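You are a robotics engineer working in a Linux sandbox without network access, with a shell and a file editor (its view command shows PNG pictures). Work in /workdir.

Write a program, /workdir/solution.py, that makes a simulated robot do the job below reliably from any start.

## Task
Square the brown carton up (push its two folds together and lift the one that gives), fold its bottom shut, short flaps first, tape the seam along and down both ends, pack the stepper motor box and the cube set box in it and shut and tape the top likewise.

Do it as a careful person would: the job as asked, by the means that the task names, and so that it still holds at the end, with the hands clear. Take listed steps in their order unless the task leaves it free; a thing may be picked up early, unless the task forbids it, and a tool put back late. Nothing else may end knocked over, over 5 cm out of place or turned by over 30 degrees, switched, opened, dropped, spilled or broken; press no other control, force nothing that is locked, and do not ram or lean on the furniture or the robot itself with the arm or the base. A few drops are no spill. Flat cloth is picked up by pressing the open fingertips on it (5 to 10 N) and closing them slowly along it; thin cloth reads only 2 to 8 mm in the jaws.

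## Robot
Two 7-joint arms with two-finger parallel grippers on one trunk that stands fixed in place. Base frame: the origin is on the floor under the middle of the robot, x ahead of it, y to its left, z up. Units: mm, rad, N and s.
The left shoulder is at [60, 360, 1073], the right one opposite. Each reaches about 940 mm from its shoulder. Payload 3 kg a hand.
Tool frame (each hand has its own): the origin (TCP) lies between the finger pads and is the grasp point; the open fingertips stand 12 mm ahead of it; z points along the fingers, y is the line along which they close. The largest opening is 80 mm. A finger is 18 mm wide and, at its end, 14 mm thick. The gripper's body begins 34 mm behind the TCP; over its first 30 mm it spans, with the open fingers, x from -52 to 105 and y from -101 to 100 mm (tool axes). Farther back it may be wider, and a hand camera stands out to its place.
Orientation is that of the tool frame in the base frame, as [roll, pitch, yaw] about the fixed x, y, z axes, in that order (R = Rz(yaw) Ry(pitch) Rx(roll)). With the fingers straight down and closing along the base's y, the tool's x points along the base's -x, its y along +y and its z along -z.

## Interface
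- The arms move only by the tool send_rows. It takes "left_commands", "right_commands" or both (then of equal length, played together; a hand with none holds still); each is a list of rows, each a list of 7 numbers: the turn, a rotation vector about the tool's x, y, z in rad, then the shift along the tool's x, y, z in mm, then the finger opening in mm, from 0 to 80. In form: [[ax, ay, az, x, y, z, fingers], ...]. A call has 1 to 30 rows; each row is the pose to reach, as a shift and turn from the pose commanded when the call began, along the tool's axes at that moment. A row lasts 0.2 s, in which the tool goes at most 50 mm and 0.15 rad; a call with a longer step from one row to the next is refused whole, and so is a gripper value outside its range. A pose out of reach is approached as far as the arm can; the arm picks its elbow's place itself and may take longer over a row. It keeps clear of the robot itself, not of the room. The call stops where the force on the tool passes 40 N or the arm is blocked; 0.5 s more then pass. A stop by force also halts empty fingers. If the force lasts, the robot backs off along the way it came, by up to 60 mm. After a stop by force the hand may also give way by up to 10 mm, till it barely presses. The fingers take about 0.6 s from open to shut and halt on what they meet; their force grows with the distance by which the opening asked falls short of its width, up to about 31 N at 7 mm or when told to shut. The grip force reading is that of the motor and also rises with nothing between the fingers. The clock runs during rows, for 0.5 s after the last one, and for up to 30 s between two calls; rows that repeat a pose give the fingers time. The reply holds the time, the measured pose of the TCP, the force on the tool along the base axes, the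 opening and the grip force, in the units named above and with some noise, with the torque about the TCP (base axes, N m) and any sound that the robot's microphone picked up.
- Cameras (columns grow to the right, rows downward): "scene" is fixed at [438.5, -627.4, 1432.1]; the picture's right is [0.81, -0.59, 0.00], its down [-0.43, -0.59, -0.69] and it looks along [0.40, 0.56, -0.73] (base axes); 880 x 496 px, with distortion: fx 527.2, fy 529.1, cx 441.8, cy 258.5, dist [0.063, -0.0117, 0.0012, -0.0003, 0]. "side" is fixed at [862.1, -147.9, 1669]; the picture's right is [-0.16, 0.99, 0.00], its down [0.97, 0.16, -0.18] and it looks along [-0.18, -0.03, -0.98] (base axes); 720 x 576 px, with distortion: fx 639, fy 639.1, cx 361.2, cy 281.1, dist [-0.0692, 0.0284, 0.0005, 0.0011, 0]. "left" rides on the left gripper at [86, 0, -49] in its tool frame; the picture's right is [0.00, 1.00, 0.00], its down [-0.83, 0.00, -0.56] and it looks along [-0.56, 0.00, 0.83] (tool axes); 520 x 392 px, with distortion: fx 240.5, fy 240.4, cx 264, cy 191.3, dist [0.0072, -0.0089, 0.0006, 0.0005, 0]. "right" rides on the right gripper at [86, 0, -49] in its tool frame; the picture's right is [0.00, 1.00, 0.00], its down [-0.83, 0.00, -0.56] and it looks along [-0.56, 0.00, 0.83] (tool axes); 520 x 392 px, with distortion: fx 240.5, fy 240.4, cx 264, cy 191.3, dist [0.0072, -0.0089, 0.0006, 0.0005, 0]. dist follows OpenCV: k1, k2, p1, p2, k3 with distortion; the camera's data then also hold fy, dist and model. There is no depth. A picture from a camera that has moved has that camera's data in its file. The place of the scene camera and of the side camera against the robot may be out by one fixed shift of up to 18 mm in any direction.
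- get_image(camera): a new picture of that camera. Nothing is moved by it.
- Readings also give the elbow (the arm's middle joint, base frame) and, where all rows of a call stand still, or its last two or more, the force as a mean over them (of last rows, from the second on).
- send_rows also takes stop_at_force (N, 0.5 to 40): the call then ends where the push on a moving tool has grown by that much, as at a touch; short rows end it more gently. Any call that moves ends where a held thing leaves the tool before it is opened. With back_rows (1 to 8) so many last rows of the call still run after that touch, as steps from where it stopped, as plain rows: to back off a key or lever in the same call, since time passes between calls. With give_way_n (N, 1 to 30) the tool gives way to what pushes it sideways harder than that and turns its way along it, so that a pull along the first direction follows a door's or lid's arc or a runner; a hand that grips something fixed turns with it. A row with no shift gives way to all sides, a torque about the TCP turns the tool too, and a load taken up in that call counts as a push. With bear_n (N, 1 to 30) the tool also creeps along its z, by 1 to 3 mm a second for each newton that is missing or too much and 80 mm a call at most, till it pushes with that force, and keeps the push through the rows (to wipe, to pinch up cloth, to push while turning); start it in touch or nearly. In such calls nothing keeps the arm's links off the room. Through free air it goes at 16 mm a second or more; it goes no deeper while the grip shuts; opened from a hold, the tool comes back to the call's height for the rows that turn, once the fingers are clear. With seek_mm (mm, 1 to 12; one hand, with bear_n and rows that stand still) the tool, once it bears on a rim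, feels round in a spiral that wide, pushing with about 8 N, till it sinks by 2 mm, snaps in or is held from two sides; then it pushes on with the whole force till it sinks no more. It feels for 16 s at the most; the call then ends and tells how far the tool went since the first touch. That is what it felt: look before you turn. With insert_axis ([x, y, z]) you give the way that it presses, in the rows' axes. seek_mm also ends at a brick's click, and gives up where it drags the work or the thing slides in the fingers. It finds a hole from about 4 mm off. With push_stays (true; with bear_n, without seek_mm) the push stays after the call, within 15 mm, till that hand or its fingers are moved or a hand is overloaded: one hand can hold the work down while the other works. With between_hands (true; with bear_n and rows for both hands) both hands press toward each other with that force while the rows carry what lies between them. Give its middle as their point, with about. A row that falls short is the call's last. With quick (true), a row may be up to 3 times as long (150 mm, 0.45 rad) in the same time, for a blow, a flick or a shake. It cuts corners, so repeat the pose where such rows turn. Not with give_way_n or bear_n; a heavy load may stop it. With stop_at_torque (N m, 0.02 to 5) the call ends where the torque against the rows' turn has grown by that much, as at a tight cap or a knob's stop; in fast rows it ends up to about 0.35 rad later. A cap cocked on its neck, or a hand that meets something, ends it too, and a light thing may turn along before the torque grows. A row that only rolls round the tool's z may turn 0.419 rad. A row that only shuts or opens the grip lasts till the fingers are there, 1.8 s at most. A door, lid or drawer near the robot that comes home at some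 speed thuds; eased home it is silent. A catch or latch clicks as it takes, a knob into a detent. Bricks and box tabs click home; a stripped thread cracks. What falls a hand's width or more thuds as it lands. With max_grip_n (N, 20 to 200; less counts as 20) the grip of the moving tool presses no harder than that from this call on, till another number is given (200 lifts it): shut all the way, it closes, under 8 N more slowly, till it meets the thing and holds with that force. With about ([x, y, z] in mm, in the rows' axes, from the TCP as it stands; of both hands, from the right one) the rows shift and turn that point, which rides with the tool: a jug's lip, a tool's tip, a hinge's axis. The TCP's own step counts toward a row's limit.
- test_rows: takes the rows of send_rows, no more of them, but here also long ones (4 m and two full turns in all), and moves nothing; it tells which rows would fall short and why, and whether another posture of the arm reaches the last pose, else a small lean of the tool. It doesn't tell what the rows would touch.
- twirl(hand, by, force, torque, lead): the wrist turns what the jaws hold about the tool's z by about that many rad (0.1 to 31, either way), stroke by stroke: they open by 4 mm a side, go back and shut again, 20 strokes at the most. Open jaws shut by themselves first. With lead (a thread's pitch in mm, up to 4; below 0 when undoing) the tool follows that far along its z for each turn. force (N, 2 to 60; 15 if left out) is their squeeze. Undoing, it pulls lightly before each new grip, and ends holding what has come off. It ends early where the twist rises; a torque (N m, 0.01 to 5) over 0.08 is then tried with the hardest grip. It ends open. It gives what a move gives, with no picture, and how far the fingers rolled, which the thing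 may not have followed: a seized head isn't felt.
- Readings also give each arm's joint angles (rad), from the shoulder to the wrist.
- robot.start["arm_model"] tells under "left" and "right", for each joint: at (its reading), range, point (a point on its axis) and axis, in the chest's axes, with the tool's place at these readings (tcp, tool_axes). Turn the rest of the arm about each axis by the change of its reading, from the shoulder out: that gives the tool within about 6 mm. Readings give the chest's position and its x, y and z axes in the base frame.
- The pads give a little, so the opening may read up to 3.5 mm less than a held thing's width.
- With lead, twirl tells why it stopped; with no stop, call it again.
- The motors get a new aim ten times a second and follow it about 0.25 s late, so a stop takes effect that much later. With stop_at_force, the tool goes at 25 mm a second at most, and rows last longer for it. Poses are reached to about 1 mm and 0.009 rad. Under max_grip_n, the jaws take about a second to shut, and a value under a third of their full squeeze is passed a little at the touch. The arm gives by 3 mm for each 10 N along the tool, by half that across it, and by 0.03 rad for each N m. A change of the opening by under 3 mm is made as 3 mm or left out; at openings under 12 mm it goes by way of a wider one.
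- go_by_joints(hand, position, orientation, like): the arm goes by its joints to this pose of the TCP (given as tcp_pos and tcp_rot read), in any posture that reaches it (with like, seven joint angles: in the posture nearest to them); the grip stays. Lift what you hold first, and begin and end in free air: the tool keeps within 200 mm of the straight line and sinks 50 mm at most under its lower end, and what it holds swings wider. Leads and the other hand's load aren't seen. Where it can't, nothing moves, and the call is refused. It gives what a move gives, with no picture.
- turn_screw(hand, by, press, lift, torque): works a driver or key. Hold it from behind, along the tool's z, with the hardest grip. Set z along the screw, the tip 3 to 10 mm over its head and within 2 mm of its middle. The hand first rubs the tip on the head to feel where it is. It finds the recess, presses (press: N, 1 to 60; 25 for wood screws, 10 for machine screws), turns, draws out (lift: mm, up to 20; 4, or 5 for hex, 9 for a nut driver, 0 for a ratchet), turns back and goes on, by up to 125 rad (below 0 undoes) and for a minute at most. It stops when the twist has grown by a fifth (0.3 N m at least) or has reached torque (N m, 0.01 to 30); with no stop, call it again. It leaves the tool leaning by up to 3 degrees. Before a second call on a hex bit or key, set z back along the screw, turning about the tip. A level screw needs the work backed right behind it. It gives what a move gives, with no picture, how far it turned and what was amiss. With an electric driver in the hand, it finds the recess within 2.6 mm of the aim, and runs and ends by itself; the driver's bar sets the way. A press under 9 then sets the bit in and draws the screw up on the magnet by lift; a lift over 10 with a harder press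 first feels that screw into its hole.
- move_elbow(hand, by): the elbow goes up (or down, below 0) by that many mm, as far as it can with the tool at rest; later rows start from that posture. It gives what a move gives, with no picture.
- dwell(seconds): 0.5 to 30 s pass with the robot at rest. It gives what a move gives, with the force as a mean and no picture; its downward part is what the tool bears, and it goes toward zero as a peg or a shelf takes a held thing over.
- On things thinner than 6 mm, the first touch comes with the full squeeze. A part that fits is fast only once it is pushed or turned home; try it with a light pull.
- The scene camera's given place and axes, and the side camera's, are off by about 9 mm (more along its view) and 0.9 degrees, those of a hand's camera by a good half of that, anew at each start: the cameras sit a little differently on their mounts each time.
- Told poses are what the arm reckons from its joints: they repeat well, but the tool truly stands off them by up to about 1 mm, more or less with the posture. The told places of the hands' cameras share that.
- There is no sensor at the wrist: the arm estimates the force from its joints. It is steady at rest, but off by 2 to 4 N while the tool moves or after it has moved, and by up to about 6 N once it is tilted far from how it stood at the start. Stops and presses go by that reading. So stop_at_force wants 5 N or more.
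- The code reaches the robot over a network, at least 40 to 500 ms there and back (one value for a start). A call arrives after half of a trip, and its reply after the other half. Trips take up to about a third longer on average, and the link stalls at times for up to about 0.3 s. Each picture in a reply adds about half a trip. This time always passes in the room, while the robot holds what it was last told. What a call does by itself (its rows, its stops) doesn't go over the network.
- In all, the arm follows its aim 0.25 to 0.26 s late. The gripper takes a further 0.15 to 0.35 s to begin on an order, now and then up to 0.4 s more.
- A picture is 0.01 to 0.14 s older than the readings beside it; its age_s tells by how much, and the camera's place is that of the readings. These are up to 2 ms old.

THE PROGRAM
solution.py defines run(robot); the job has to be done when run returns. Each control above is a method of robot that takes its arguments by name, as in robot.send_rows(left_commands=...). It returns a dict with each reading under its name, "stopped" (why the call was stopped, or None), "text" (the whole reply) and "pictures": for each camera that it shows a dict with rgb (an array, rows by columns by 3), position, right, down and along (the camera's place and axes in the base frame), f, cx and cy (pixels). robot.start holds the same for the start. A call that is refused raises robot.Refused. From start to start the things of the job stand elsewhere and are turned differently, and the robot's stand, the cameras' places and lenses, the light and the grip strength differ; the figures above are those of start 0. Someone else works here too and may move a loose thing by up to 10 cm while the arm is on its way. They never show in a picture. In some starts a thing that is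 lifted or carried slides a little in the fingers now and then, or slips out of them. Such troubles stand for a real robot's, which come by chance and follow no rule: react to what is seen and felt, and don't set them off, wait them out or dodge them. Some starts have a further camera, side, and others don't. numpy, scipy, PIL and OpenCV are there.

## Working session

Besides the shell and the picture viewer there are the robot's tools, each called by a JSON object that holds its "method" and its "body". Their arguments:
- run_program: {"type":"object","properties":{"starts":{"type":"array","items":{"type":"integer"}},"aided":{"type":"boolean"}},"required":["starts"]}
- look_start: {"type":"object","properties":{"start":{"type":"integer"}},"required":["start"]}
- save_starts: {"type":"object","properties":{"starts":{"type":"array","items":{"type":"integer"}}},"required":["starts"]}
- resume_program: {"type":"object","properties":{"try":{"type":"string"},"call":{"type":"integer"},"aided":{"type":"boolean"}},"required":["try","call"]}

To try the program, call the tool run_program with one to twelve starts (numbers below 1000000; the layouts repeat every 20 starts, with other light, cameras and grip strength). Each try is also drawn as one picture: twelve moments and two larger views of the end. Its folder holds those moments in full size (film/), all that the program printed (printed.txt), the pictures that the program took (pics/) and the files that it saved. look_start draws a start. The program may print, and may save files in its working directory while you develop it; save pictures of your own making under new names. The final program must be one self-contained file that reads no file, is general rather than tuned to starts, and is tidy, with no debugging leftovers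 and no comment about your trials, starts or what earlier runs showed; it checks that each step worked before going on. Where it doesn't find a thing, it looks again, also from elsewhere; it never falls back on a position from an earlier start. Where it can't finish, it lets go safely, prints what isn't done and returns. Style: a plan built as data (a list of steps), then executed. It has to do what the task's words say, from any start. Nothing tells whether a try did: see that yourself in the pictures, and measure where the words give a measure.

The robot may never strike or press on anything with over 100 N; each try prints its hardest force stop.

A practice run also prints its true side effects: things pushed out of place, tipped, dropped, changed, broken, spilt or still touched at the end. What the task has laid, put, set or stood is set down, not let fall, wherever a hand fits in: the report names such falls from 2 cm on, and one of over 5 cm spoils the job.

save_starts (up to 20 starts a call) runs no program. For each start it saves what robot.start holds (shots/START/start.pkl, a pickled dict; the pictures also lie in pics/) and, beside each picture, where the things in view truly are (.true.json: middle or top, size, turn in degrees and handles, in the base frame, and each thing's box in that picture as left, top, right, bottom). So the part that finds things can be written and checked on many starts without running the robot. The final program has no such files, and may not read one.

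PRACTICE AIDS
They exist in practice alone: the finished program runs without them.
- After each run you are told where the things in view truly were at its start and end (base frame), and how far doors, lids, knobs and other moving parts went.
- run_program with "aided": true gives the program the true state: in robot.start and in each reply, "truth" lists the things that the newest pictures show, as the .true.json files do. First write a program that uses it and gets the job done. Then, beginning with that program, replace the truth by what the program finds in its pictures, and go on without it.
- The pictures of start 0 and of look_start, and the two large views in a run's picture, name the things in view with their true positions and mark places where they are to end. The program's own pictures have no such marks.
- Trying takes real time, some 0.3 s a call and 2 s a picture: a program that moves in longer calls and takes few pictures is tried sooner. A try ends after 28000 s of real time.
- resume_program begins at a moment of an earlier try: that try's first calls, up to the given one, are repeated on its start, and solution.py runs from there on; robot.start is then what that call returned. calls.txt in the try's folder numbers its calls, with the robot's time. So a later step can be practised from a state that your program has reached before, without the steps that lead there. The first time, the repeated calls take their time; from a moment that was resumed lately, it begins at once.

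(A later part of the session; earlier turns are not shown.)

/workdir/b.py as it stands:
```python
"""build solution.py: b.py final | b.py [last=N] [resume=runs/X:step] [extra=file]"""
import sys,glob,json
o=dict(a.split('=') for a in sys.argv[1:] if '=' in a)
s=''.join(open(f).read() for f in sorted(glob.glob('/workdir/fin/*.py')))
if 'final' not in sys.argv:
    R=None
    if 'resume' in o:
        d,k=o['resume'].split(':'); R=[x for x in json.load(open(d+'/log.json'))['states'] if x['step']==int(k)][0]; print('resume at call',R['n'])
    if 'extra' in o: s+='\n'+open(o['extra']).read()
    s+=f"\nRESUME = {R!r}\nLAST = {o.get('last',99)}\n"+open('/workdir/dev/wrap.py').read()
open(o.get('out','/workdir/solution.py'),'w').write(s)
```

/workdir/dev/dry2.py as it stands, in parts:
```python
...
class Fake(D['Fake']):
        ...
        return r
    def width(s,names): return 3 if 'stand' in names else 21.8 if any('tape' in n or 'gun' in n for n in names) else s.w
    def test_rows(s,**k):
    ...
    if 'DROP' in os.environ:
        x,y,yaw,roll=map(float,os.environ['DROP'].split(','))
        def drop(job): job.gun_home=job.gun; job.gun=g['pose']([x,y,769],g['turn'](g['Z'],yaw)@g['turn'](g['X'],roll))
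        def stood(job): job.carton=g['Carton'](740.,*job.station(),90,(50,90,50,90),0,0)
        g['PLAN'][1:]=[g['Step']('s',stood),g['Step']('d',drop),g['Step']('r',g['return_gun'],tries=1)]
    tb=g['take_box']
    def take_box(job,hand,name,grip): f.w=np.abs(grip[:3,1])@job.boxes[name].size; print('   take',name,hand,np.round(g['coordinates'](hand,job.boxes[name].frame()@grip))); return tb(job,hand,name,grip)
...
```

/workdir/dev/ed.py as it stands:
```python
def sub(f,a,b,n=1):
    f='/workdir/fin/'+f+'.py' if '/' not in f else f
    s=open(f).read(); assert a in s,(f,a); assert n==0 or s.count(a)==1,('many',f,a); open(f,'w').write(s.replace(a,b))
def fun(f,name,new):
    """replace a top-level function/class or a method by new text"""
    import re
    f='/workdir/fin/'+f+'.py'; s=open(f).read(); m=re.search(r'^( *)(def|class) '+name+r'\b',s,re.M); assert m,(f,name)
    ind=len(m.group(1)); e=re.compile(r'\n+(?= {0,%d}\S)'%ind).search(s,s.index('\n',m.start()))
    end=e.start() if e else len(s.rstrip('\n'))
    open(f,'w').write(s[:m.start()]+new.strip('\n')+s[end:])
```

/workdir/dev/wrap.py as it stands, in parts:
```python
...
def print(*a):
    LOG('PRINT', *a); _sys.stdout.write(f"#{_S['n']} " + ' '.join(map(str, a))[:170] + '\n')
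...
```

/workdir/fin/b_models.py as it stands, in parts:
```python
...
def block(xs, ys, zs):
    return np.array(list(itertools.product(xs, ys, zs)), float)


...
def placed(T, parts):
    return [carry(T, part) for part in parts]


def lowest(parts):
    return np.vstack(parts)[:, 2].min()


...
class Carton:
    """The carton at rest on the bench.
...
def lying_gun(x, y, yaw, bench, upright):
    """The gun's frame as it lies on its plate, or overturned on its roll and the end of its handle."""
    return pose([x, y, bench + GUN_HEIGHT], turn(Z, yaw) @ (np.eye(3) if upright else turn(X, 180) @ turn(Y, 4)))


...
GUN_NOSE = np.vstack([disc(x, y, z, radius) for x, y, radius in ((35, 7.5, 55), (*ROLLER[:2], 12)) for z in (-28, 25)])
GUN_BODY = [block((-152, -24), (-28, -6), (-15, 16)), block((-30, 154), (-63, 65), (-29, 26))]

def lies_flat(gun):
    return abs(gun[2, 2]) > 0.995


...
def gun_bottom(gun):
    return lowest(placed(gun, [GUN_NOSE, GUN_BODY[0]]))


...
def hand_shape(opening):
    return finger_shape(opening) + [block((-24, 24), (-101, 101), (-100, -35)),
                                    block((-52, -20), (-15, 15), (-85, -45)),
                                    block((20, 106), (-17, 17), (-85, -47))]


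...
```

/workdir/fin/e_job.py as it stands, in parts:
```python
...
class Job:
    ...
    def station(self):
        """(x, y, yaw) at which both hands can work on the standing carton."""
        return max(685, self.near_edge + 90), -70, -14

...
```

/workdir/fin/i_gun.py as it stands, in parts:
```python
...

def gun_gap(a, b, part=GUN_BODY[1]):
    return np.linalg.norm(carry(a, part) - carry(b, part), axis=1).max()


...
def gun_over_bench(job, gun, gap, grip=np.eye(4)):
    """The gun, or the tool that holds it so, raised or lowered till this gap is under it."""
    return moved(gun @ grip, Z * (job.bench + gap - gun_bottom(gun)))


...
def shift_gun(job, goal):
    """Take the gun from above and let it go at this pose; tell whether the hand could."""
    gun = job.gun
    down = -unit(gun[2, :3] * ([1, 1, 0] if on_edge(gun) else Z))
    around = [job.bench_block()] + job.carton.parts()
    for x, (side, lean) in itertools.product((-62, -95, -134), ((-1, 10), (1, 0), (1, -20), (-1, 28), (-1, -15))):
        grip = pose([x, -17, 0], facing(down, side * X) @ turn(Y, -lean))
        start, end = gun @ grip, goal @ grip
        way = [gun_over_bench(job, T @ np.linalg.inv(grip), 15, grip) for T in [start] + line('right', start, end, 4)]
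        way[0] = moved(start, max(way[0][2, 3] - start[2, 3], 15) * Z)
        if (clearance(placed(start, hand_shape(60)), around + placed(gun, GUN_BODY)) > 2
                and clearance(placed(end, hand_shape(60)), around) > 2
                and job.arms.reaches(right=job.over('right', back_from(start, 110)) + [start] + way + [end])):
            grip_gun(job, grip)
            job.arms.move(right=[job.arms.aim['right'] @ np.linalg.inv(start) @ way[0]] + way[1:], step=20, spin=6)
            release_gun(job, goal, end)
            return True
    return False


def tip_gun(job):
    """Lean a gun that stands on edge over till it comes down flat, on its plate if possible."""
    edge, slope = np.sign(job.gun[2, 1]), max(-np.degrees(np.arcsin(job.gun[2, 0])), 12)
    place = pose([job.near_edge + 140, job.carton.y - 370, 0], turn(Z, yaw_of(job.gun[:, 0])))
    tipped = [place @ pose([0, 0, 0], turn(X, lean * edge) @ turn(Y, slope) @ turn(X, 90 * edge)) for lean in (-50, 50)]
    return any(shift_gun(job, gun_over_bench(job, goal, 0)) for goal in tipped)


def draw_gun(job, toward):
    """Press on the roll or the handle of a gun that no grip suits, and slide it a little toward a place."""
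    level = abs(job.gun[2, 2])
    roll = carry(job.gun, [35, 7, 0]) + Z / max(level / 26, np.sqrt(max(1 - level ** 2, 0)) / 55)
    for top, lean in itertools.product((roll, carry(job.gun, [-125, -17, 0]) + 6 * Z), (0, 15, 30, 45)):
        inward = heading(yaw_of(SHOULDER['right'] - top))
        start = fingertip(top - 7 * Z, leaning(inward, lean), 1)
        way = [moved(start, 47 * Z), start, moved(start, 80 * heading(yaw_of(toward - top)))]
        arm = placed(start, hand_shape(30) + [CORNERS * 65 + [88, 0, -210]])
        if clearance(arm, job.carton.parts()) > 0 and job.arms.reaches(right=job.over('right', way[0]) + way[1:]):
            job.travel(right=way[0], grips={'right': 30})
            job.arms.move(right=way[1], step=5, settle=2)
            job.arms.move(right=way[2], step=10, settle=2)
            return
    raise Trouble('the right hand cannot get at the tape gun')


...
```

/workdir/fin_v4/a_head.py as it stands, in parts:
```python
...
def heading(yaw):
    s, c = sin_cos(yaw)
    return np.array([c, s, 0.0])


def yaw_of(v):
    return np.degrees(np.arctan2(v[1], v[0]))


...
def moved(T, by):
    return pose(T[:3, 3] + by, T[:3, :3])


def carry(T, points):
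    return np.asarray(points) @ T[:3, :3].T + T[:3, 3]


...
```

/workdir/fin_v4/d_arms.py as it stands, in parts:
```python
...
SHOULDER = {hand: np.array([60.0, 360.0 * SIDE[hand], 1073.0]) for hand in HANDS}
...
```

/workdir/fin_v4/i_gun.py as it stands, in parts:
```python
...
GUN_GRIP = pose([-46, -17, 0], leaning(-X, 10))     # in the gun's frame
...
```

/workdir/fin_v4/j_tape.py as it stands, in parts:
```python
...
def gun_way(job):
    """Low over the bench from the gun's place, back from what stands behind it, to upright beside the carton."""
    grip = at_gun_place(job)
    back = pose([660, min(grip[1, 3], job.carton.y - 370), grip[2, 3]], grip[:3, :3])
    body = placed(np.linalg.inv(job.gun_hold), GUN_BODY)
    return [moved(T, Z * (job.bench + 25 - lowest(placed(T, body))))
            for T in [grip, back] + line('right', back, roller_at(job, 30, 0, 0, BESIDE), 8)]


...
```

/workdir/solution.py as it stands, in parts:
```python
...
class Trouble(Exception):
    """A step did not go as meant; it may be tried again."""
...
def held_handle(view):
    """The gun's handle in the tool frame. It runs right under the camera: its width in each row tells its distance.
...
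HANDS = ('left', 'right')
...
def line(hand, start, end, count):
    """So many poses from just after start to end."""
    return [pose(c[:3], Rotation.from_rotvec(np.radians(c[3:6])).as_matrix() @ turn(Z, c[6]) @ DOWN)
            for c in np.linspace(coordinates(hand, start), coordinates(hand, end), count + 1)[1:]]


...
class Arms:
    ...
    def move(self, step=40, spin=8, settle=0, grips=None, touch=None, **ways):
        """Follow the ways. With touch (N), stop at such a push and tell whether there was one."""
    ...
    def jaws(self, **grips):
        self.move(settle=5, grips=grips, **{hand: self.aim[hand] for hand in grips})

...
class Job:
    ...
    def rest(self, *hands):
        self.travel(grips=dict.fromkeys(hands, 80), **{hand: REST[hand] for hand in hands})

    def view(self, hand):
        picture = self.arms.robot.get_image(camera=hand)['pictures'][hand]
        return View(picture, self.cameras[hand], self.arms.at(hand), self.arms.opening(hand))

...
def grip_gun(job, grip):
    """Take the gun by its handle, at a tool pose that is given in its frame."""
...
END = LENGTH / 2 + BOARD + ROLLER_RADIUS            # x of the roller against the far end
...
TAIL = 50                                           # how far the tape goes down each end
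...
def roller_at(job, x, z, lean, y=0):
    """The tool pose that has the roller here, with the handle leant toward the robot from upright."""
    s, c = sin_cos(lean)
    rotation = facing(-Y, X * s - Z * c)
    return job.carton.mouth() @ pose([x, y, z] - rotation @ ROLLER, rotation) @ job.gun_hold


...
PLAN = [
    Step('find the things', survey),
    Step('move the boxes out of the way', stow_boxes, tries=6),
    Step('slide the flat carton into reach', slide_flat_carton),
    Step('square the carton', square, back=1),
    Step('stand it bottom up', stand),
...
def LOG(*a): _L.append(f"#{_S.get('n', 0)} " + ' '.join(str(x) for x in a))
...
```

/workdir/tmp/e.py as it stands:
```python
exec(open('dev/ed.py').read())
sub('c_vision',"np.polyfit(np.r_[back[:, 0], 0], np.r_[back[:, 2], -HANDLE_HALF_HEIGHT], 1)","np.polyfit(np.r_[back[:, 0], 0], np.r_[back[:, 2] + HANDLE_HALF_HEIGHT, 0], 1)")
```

```bash
cd /workdir && python - <<'E'
exec(open('dev/ed.py').read())
sub('dev/dry2.py',"""        x,y,yaw,roll=map(float,os.environ['DROP'].split(','))
        def drop(job): job.gun_home=job.gun; job.gun=g['pose']([x,y,769],g['turn'](g['Z'],yaw)@g['turn'](g['X'],roll))
        def stood(job): job.carton=g['Carton'](740.,*job.station(),90,(50,90,50,90),0,0)
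        g['PLAN'][1:]=[g['Step']('s',stood),g['Step']('d',drop),g['Step']('r',g['return_gun'],tries=1)]
""","""        def drop(job,x,y,yaw,roll,slope=0):
            job.gun_home=G0; T=g['pose']([x,y,769],g['turn'](g['Z'],yaw)@g['turn'](g['Y'],slope)@g['turn'](g['X'],roll)); job.gun=g['gun_over_bench'](job,T,1); print('DROP',x,y,yaw,roll,slope)
            print('   ->',g['attempt']('r',g['return_gun'],job))
        def stood(job): job.carton=g['Carton'](740.,*job.station(),90,(50,90,50,90),0,0)
        def wrap(name):
            fn=g[name]
            def w(job,*a):
                r=fn(job,*a); print('     ',name,r if r is not None else '',np.round(job.gun[:3,3]),round(g['yaw_of'](job.gun[:,0])),round(job.gun[2,2],2))
                if name=='draw_gun': job.gun=g['moved'](job.gun,75*g['heading'](g['yaw_of'](a[0]-job.gun[:3,3])))
                if name=='tip_gun' and r: job.gun=g['lying_gun'](*job.gun[:2,3],g['yaw_of'](job.gun[:,0]),740,job.gun[2,2]>0)
                return r
            g[name]=w
        for n in ('draw_gun','tip_gun','flip_gun','shift_gun'): wrap(n)
        g['PLAN'][1:]=[g['Step']('s',stood)]+[g['Step']('d',drop,tuple(map(float,d.split(',')))) for d in os.environ['DROP'].split()]
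""")
E
DROP="624,-252,165,-90,49 596,-228,152,-90,49 701,-283,152,-90,-21 754,-188,167,-90,-21 752,-256,171,-90,-21 669,-287,-113,-90,11 907,-205,103,0 696,-250,-78,0,27 712,-293,-104,180,22 700,-300,-20,90,7 700,-300,-20,-90,-21" python dev/dry2.py 17 2>&1 | grep -v "joints\|  take \|roll_carton" | cut -c1-200
```

```text
=== layout 17
DROP 624.0 -252.0 165.0 -90.0 49.0
Trouble (r): the grip on the gun's handle is bad.
   -> False
DROP 596.0 -228.0 152.0 -90.0 49.0
Trouble (r): the grip on the gun's handle is bad.
   -> False
DROP 701.0 -283.0 152.0 -90.0 -21.0
Trouble (r): the grip on the gun's handle is bad.
   -> False
DROP 754.0 -188.0 167.0 -90.0 -21.0
      shift_gun False [ 754. -188.  790.] 167 0.0
      shift_gun False [ 754. -188.  790.] 167 0.0
      tip_gun False [ 754. -188.  790.] 167 0.0
      draw_gun  [ 754. -188.  790.] 167 0.0
      shift_gun False [ 731. -259.  790.] 167 0.0
      shift_gun False [ 731. -259.  790.] 167 0.0
      tip_gun False [ 731. -259.  790.] 167 0.0
      draw_gun  [ 731. -259.  790.] 167 0.0
      shift_gun False [ 709. -331.  790.] 167 0.0
      shift_gun False [ 709. -331.  790.] 167 0.0
      tip_gun False [ 709. -331.  790.] 167 0.0
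      draw_gun  [ 709. -331.  790.] 167 0.0
Trouble (r): the grip on the gun's handle is bad.
   -> False
DROP 752.0 -256.0 171.0 -90.0 -21.0
      shift_gun False [ 752. -256.  790.] 171 0.0
      shift_gun False [ 752. -256.  790.] 171 0.0
      tip_gun False [ 752. -256.  790.] 171 0.0
draw_gun w bring_gun return_gun   #109  {} (499, 'hand', 'hand') r m0.08 [ 695. -328.  859.] [-0.1  0.6  0.1  2.3 -0.2 -0.5 -0. ]
      draw_gun  [ 752. -256.  790.] 171 0.0
      shift_gun False [ 725. -326.  790.] 171 0.0
      shift_gun False [ 725. -326.  790.] 171 0.0
      tip_gun False [ 725. -326.  790.] 171 0.0
      draw_gun  [ 725. -326.  790.] 171 0.0
      shift_gun False [ 697. -396.  790.] 171 0.0
      shift_gun False [ 697. -396.  790.] 171 0.0
      tip_gun False [ 697. -396.  790.] 171 0.0
      draw_gun  [ 697. -396.  790.] 171 0.0
Trouble (r): the grip on the gun's handle is bad.
   -> False
DROP 669.0 -287.0 -113.0 -90.0 11.0
Trouble (r): the grip on the gun's handle is bad.
   -> False
DROP 907.0 -205.0 103.0 0.0 0
      shift_gun False [ 907. -205.  769.] 103 1.0
Trouble (r): the right hand cannot get at the tape gun.
   -> False
DROP 696.0 -250.0 -78.0 0.0 27.0
      shift_gun True [ 810. -585.  769.] -12 1.0
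   -> True
DROP 712.0 -293.0 -104.0 180.0 22.0
      shift_gun True [ 650. -515.  769.] -90 -1.0
      flip_gun  [ 650. -515.  769.] 90 1.0
      shift_gun True [ 810. -585.  769.] -12 1.0
   -> True
DROP 700.0 -300.0 -20.0 90.0 7.0
Trouble (r): the grip on the gun's handle is bad.
   -> False
DROP 700.0 -300.0 -20.0 -90.0 -21.0
Trouble (r): the grip on the gun's handle is bad.
   -> False
The carton is packed, shut and taped.
calls 255
```

```bash
cd /workdir && sed -i "s/return 3 if 'stand' in names else 21.8/return 3 if 'stand' in names else 27 if 'tip_gun' in names else 21.8/" dev/dry2.py && cat >> dev/dry2.py <<'E'
E
python - <<'E'
exec(open('dev/ed.py').read())
sub('dev/dry2.py',"""        for n in ('draw_gun','tip_gun','flip_gun','shift_gun'): wrap(n)""","""        for n in ('draw_gun','tip_gun','flip_gun'): wrap(n)
        if 'WHY' in os.environ:
            cl,re_=g['clearance'],g['Arms'].reaches
            def clearance(a,b): r=cl(a,b); print('c%.0f'%r,end=' '); return r
            def reaches(s,**k): r=re_(s,**k); print('R' if r else 'x',end=' ') if sys._getframe(1).f_code.co_name!='reaches' else 0; return r
            g['clearance']=clearance; g['Arms'].reaches=reaches""")
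E
WHY=1 DROP="624,-252,165,-90,49 596,-228,152,-90,49 701,-283,152,-90,-21 752,-256,171,-90,-21 669,-287,-113,-90,11 907,-205,103,0 700,-300,-20,90,7 700,-300,-20,-90,-21" python dev/dry2.py 17 2>&1 | grep -v "joints\|  take \|roll_carton" | cut -c1-400
```

```text
=== layout 17
DROP 624.0 -252.0 165.0 -90.0 49.0
c-32 c-21 c-23 c-27 c-12 c-14 c-6 c-21 c-23 c5 c70 R       tip_gun True [ 690. -440.  817.] -154 0.77
c14 c16 R    -> True
DROP 596.0 -228.0 152.0 -90.0 49.0
c-32 c-21 c-23 c-27 c-12 c-14 c-6 c-21 c-23 c5 c70 R       tip_gun True [ 690. -440.  817.] -167 0.77
c14 c16 R    -> True
DROP 701.0 -283.0 152.0 -90.0 -21.0
c-12 c-40 c-1 c3 c29 x c-40 c3 c27 R       tip_gun True [ 690. -440.  806.] 161 0.77
c14 c16 R    -> True
DROP 752.0 -256.0 171.0 -90.0 -21.0
c-12 c-40 c-1 c3 c29 x c-40 c3 c27 x c-40 c-1 c14 c33 x c-26 c5 c32 x c-25 c-1 c3 c38 x c-5 c-12 c-40 c-1 c3 c27 x c-40 c3 c25 x c-40 c-1 c14 c31 x c-26 c5 c30 x c-25 c-1 c3 c36 x c-5       tip_gun False [ 752. -256.  790.] 171 0.0
c-11 c-6 c-1 c5 R draw_gun w bring_gun return_gun   #138  {} (499, 'hand', 'hand') r m0.08 [ 695. -328.  859.] [-0.1  0.6  0.1  2.3 -0.2 -0.5 -0. ]
      draw_gun  [ 752. -256.  790.] 171 0.0
c-12 c-40 c-1 c3 c29 x c-40 c3 c27 x c-40 c-1 c14 c33 x c-26 c5 c32 x c-25 c-1 c3 c38 x c-5 c-12 c-40 c-1 c3 c27 x c-40 c3 c25 x c-40 c-1 c14 c31 x c-26 c5 c30 x c-25 c-1 c3 c36 x c-5       tip_gun False [ 725. -326.  790.] 171 0.0
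c62 R       draw_gun  [ 725. -326.  790.] 171 0.0
c-12 c-40 c-1 c3 c29 x c-40 c3 c27 x c-40 c-1 c14 c33 x c-26 c5 c32 x c-25 c-1 c3 c38 x c-5 c-12 c-40 c-1 c3 c27 x c-40 c3 c25 x c-40 c-1 c14 c31 x c-26 c5 c30 x c-25 c-1 c3 c36 x c-5       tip_gun False [ 697. -396.  790.] 171 0.0
c137 R       draw_gun  [ 697. -396.  790.] 171 0.0
c-12 c-40 c-1 c3 c29 x c-40 c3 c27 R       tip_gun True [ 690. -440.  806.] -180 0.77
c14 c16 R    -> True
DROP 669.0 -287.0 -113.0 -90.0 11.0
c-31 c8 c30 R shift_gun <genexpr> tip_gun w   #200  {} (422, 'hand', 'up') r m0.06 [ 691. -379.  840.] [ 0.9  0.9 -0.9  2.3 -0.2 -0.5 -0.5]
release_gun shift_gun <genexpr> tip_gun   #201  {} (423, 'hand', 'up') r m0.05 [ 691. -379.  826.] [ 0.8  0.9 -0.8  2.3 -0.  -0.5 -0.7]
jaws release_gun shift_gun <genexpr>   #202  {} (426, 'hand', 'up') r m0.05 [ 691. -379.  826.] [ 0.8  0.9 -0.8  2.3 -0.  -0.5 -0.7]
release_gun shift_gun <genexpr> tip_gun   #203  {} (423, 'fore', 'up') r m0.04 [ 613. -347.  896.] [ 1.1  0.7 -1.   2.6  0.2 -0.5 -0.9]
      tip_gun True [ 690. -440.  806.] -104 0.77
c14 c16 R    -> True
DROP 907.0 -205.0 103.0 0.0 0
c14 c16 x c9 c17 x c9 c15 x c-9 c2 c14 c16 x c17 c17 x c9 c15 x c4 c14 x c4 c15 x c16 c16 x c17 c17 x c14 c15 x c12 c14 x c12 c15 x c12 x c-7 c-24 c-28 c100 x c100 x c100 x c100 x Trouble (r): the right hand cannot get at the tape gun.
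   -> False
DROP 700.0 -300.0 -20.0 90.0 7.0
c-5 c-30 c-12 c-14 c-31 c14 c26 R       tip_gun True [ 690. -440.  820.] -29 0.77
c14 c16 R    -> True
DROP 700.0 -300.0 -20.0 -90.0 -21.0
c-12 c-40 c-1 c3 c29 R       tip_gun True [ 690. -440.  806.] -11 0.77
c14 c16 R    -> True
The carton is packed, shut and taped.
calls 297
```

```bash
cd /workdir && python - <<'E'
exec(open('dev/ed.py').read())
sub('b_models',"GUN_BODY = [block((-152, -24), (-28, -6), (-15, 16)), block((-30, 154), (-63, 65), (-29, 26))]",
"GUN_BODY = [block((-152, -24), (-28, -6), (-15, 16)),       # handle, roll and nose\n            block((-20, 90), (-44, 62), (-29, 26)), block((70, 154), (-63, 10), (-29, 26))]")
sub('i_gun',"part=GUN_BODY[1]","part=GUN_BODY[2]")
sub('i_gun',"""    roll = carry(job.gun, [35, 7, 0]) + Z / max(level / 26, np.sqrt(max(1 - level ** 2, 0)) / 55)
    for top, lean in itertools.product((roll, carry(job.gun, [-125, -17, 0]) + 6 * Z), (0, 15, 30, 45)):
        inward = heading(yaw_of(SHOULDER['right'] - top))
""","""    inward = heading(yaw_of(SHOULDER['right'] - job.gun[:3, 3]))
    roll = carry(job.gun, [35, 7, 0]) + Z / max(level / 26, np.sqrt(max(1 - level ** 2, 0)) / 55)
    tops = roll + 35 * lies_flat(job.gun) * inward, carry(job.gun, [-100, -17, 0]) + 8 * Z
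    for top, lean in itertools.product(tops, (0, 16, 30, 45)):
""")
sub('i_gun',"CORNERS * 65 + [88, 0, -210]","CORNERS * 58 + [88, 0, -210]")
sub('j_tape',"""    body = placed(np.linalg.inv(job.gun_hold), GUN_BODY)
    return [moved(T, Z * (job.bench + 25 - lowest(placed(T, body))))
            for T in""","""    return [gun_over_bench(job, T, job.gun_hold, 25)
            for T in""")
fun('i_gun','gun_over_bench','''def gun_over_bench(job, T, grip, gap):
    """The pose T, to which the gun is fixed by this grip, raised or lowered till the gun is so far over the bench."""
    return moved(T, Z * (job.bench + gap - gun_bottom(T @ np.linalg.inv(grip))))
''')
sub('i_gun',"gun_over_bench(job, T @ np.linalg.inv(grip), 15, grip)","gun_over_bench(job, T, grip, 15)")
sub('i_gun',"gun_over_bench(job, goal, 0)","gun_over_bench(job, goal, np.eye(4), 0)")
sub('dev/dry2.py',"g['gun_over_bench'](job,T,1)","g['gun_over_bench'](job,T,np.eye(4),1)")
E
cat > tmp/w1.py <<'E'
import glob
for f in sorted(glob.glob('/workdir/fin/*.py')): exec(open(f).read())
class J: pass
j=J(); j.bench=740; j.gun=lying_gun(800,-560,0,740,True); j.gun_hold=GUN_GRIP; j.carton=Carton(740.,685,-70,-14,90,(90,)*4,90,0)
old=[block((-152, -24), (-28, -6), (-15, 16)), block((-30, 154), (-63, 65), (-29, 26))]
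for T in gun_way(j):
    G=T@np.linalg.inv(GUN_GRIP); print(np.round(T[:3,3]),'old box gap %.0f'%(lowest(placed(G,old))-740),'new box %.0f'%(lowest(placed(G,GUN_BODY))-740),'hand %.0f'%(lowest(placed(T,hand_shape(22)))-740), np.round(G[2,:3],2))
E
python tmp/w1.py; WHY=1 DROP="624,-252,165,-90,49 701,-283,152,-90,-21 752,-256,171,-90,-21 754,-188,167,-90,-21 907,-205,103,0 880,-230,150,180" python dev/dry2.py 17 2>&1 | grep -v "joints\|  take \|roll_carton" | cut -c1-400
```

```text
[ 754. -577.  793.] old box gap 24 new box 24 hand 40 [-0.  0.  1.]
[ 660. -577.  793.] old box gap 24 new box 24 hand 40 [-0.  0.  1.]
[ 665. -539.  806.] old box gap 24 new box 24 hand 47 [-0.02  0.21  0.98]
[ 670. -500.  830.] old box gap 23 new box 23 hand 69 [-0.12  0.39  0.91]
[ 675. -462.  863.] old box gap 21 new box 21 hand 98 [-0.27  0.52  0.81]
[ 680. -423.  900.] old box gap 20 new box 20 hand 120 [-0.47  0.57  0.68]
[ 685. -385.  933.] old box gap 20 new box 20 hand 148 [-0.67  0.53  0.52]
[ 690. -347.  958.] old box gap 20 new box 20 hand 175 [-0.84  0.41  0.35]
[ 696. -308.  969.] old box gap 22 new box 22 hand 193 [-0.96  0.23  0.17]
[ 701. -270.  965.] old box gap 24 new box 24 hand 181 [-1.  0.  0.]
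=== layout 17
DROP 624.0 -252.0 165.0 -90.0 49.0
c-32 c-21 c-23 c-27 c-12 c-14 c-6 c-21 c-23 c5 c70 R       tip_gun True [ 690. -440.  817.] -154 0.77
c14 c16 R    -> True
DROP 701.0 -283.0 152.0 -90.0 -21.0
c7 c22 R       tip_gun True [ 690. -440.  806.] 161 0.77
c14 c16 R    -> True
DROP 752.0 -256.0 171.0 -90.0 -21.0
c7 c22 x c-21 c14 c26 x c14 c29 x c-21 c14 c27 x c-21 c14 c31 x c14 c33 x c-7 c5 c32 x c-9 c4 c36 x c3 c38 x c-5 c7 c20 x c-21 c14 c24 x c14 c27 x c-21 c14 c25 x c-21 c14 c28 x c14 c31 x c-7 c5 c30 x c-9 c4 c34 x c3 c36 x c-5       tip_gun False [ 752. -256.  790.] 171 0.0
c-11 c-6 c-1 c5 R draw_gun w bring_gun return_gun   #103  {} (499, 'hand', 'hand') r m0.07 [ 695. -328.  859.] [-0.1  0.6  0.1  2.3 -0.2 -0.5 -0. ]
      draw_gun  [ 752. -256.  790.] 171 0.0
c7 c22 R travel grip_gun shift_gun <genexpr>   #109  {} (512, 'hand', 'hand') r m0.04 [ 807. -339.  892.] [-0.1  1.   0.3  1.  -0.2  1.4 -2.9]
      tip_gun True [ 690. -440.  806.] -180 0.77
c14 c16 R    -> True
DROP 754.0 -188.0 167.0 -90.0 -21.0
c7 c22 x c-21 c8 c26 x c14 c29 x c-21 c14 c27 x c-21 c8 c31 x c14 c33 x c-7 c5 c32 x c-9 c4 c36 x c3 c38 x c-5 c7 c20 x c-21 c8 c24 x c14 c27 x c-21 c14 c25 x c-21 c8 c28 x c14 c31 x c-7 c5 c30 x c-9 c4 c34 x c3 c36 x c-5       tip_gun False [ 754. -188.  790.] 167 0.0
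c-55 c-50 c-50 c-46 c29 x c4 R       draw_gun  [ 754. -188.  790.] 167 0.0
c7 c22 x c-21 c14 c26 x c14 c29 x c-21 c14 c27 x c-21 c14 c31 x c14 c33 x c-7 c5 c32 x c-9 c4 c36 x c3 c38 x c-5 c7 c20 x c-21 c14 c24 x c14 c27 x c-21 c14 c25 x c-21 c14 c28 x c14 c31 x c-7 c5 c30 x c-9 c4 c34 x c3 c36 x c-5       tip_gun False [ 731. -259.  790.] 167 0.0
c-6 c-0 c5 R       draw_gun  [ 731. -259.  790.] 167 0.0
c7 c22 R       tip_gun True [ 690. -440.  806.] 176 0.77
c14 c16 R    -> True
DROP 907.0 -205.0 103.0 0.0 0
c14 c16 x c17 c17 x c9 c15 x c-9 c4 c15 x c14 c16 x c17 c17 x c9 c15 x c4 c14 x c12 c15 x c16 c16 x c17 c17 x c14 c15 x c12 c14 x c12 c15 x c13 x c6 R       draw_gun  [ 907. -205.  769.] 103 1.0
c14 c16 x c17 c17 x c9 c15 x c-9 c4 c15 x c14 c16 x c17 c17 x c9 c15 x c4 c14 x c12 c15 x c16 c16 x c17 c17 x c14 c15 x c12 c14 x c12 c15 x c7 R       draw_gun  [ 859. -263.  769.] 103 1.0
c14 c16 x c17 c17 R    -> True
DROP 880.0 -230.0 150.0 180.0 0
c13 c11 x c14 c12 x c10 c10 x c-8 c1 c13 c9 x c14 c10 x c10 c8 x c5 c6 x c12 c9 x c13 c6 x c14 c7 x c12 c5 x c11 c3 x c12 c6 x c8 R       draw_gun  [ 880. -230.  766.] 150 -1.0
c13 c11 x c14 c12 x c10 c10 x c-8 c1 c13 c9 x c14 c10 x c10 c8 x c5 c6 x c12 c9 x c13 c6 x c14 c7 x c12 c5 x c11 c3 x c12 c6 x c2 R       draw_gun  [ 833. -288.  766.] 150 -1.0
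c13 c11 x c14 c12 R R       flip_gun  [ 650. -515.  769.] 90 1.0
c14 c16 R    -> True
The carton is packed, shut and taped.
calls 294
```

```bash
cd /workdir && cat > dev/inject2.py <<'E'

# practice only: open the jaws again and again on the gun's way, to exercise the recovery
_INJ = {'n': 0}
def take_gun(job):
    if 'rng' not in _INJ: _INJ['rng'] = np.random.default_rng(int(job.gun[0, 3] + job.gun[1, 3] * 7) % 1000 + 2)
    rng = _INJ['rng']; _INJ['n'] += 1
    if _INJ['n'] > 5: job.rest(*HANDS); raise SystemExit
    grip_gun(job, GUN_GRIP)
    job.gun_hold, job.handle_taken = GUN_GRIP, held_handle(job.view('right'))
    way = gun_way(job) + [roller_at(job, END + 20, -TAIL, 0, -115)]
    k = rng.uniform(7.5, 10.7); i = int(k)
    mid = line('right', way[i - 1], way[i], 10)[int((k - i) * 10)]
    job.arms.move(right=way[:i] + [mid], step=25, spin=7)
    LOG('INJECT', round(k, 1))
    try: job.arms.jaws(right=40)
    except Trouble: pass
    job.gun_hold = None
    raise Trouble('injected drop %.1f' % k)
PLAN[8:10] = [replace(PLAN[8], tries=6), replace(PLAN[9], tries=9)]
E
python b.py extra=dev/inject2.py && python -c "import ast;ast.parse(open('solution.py').read())"
```

```text
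(no output)
```

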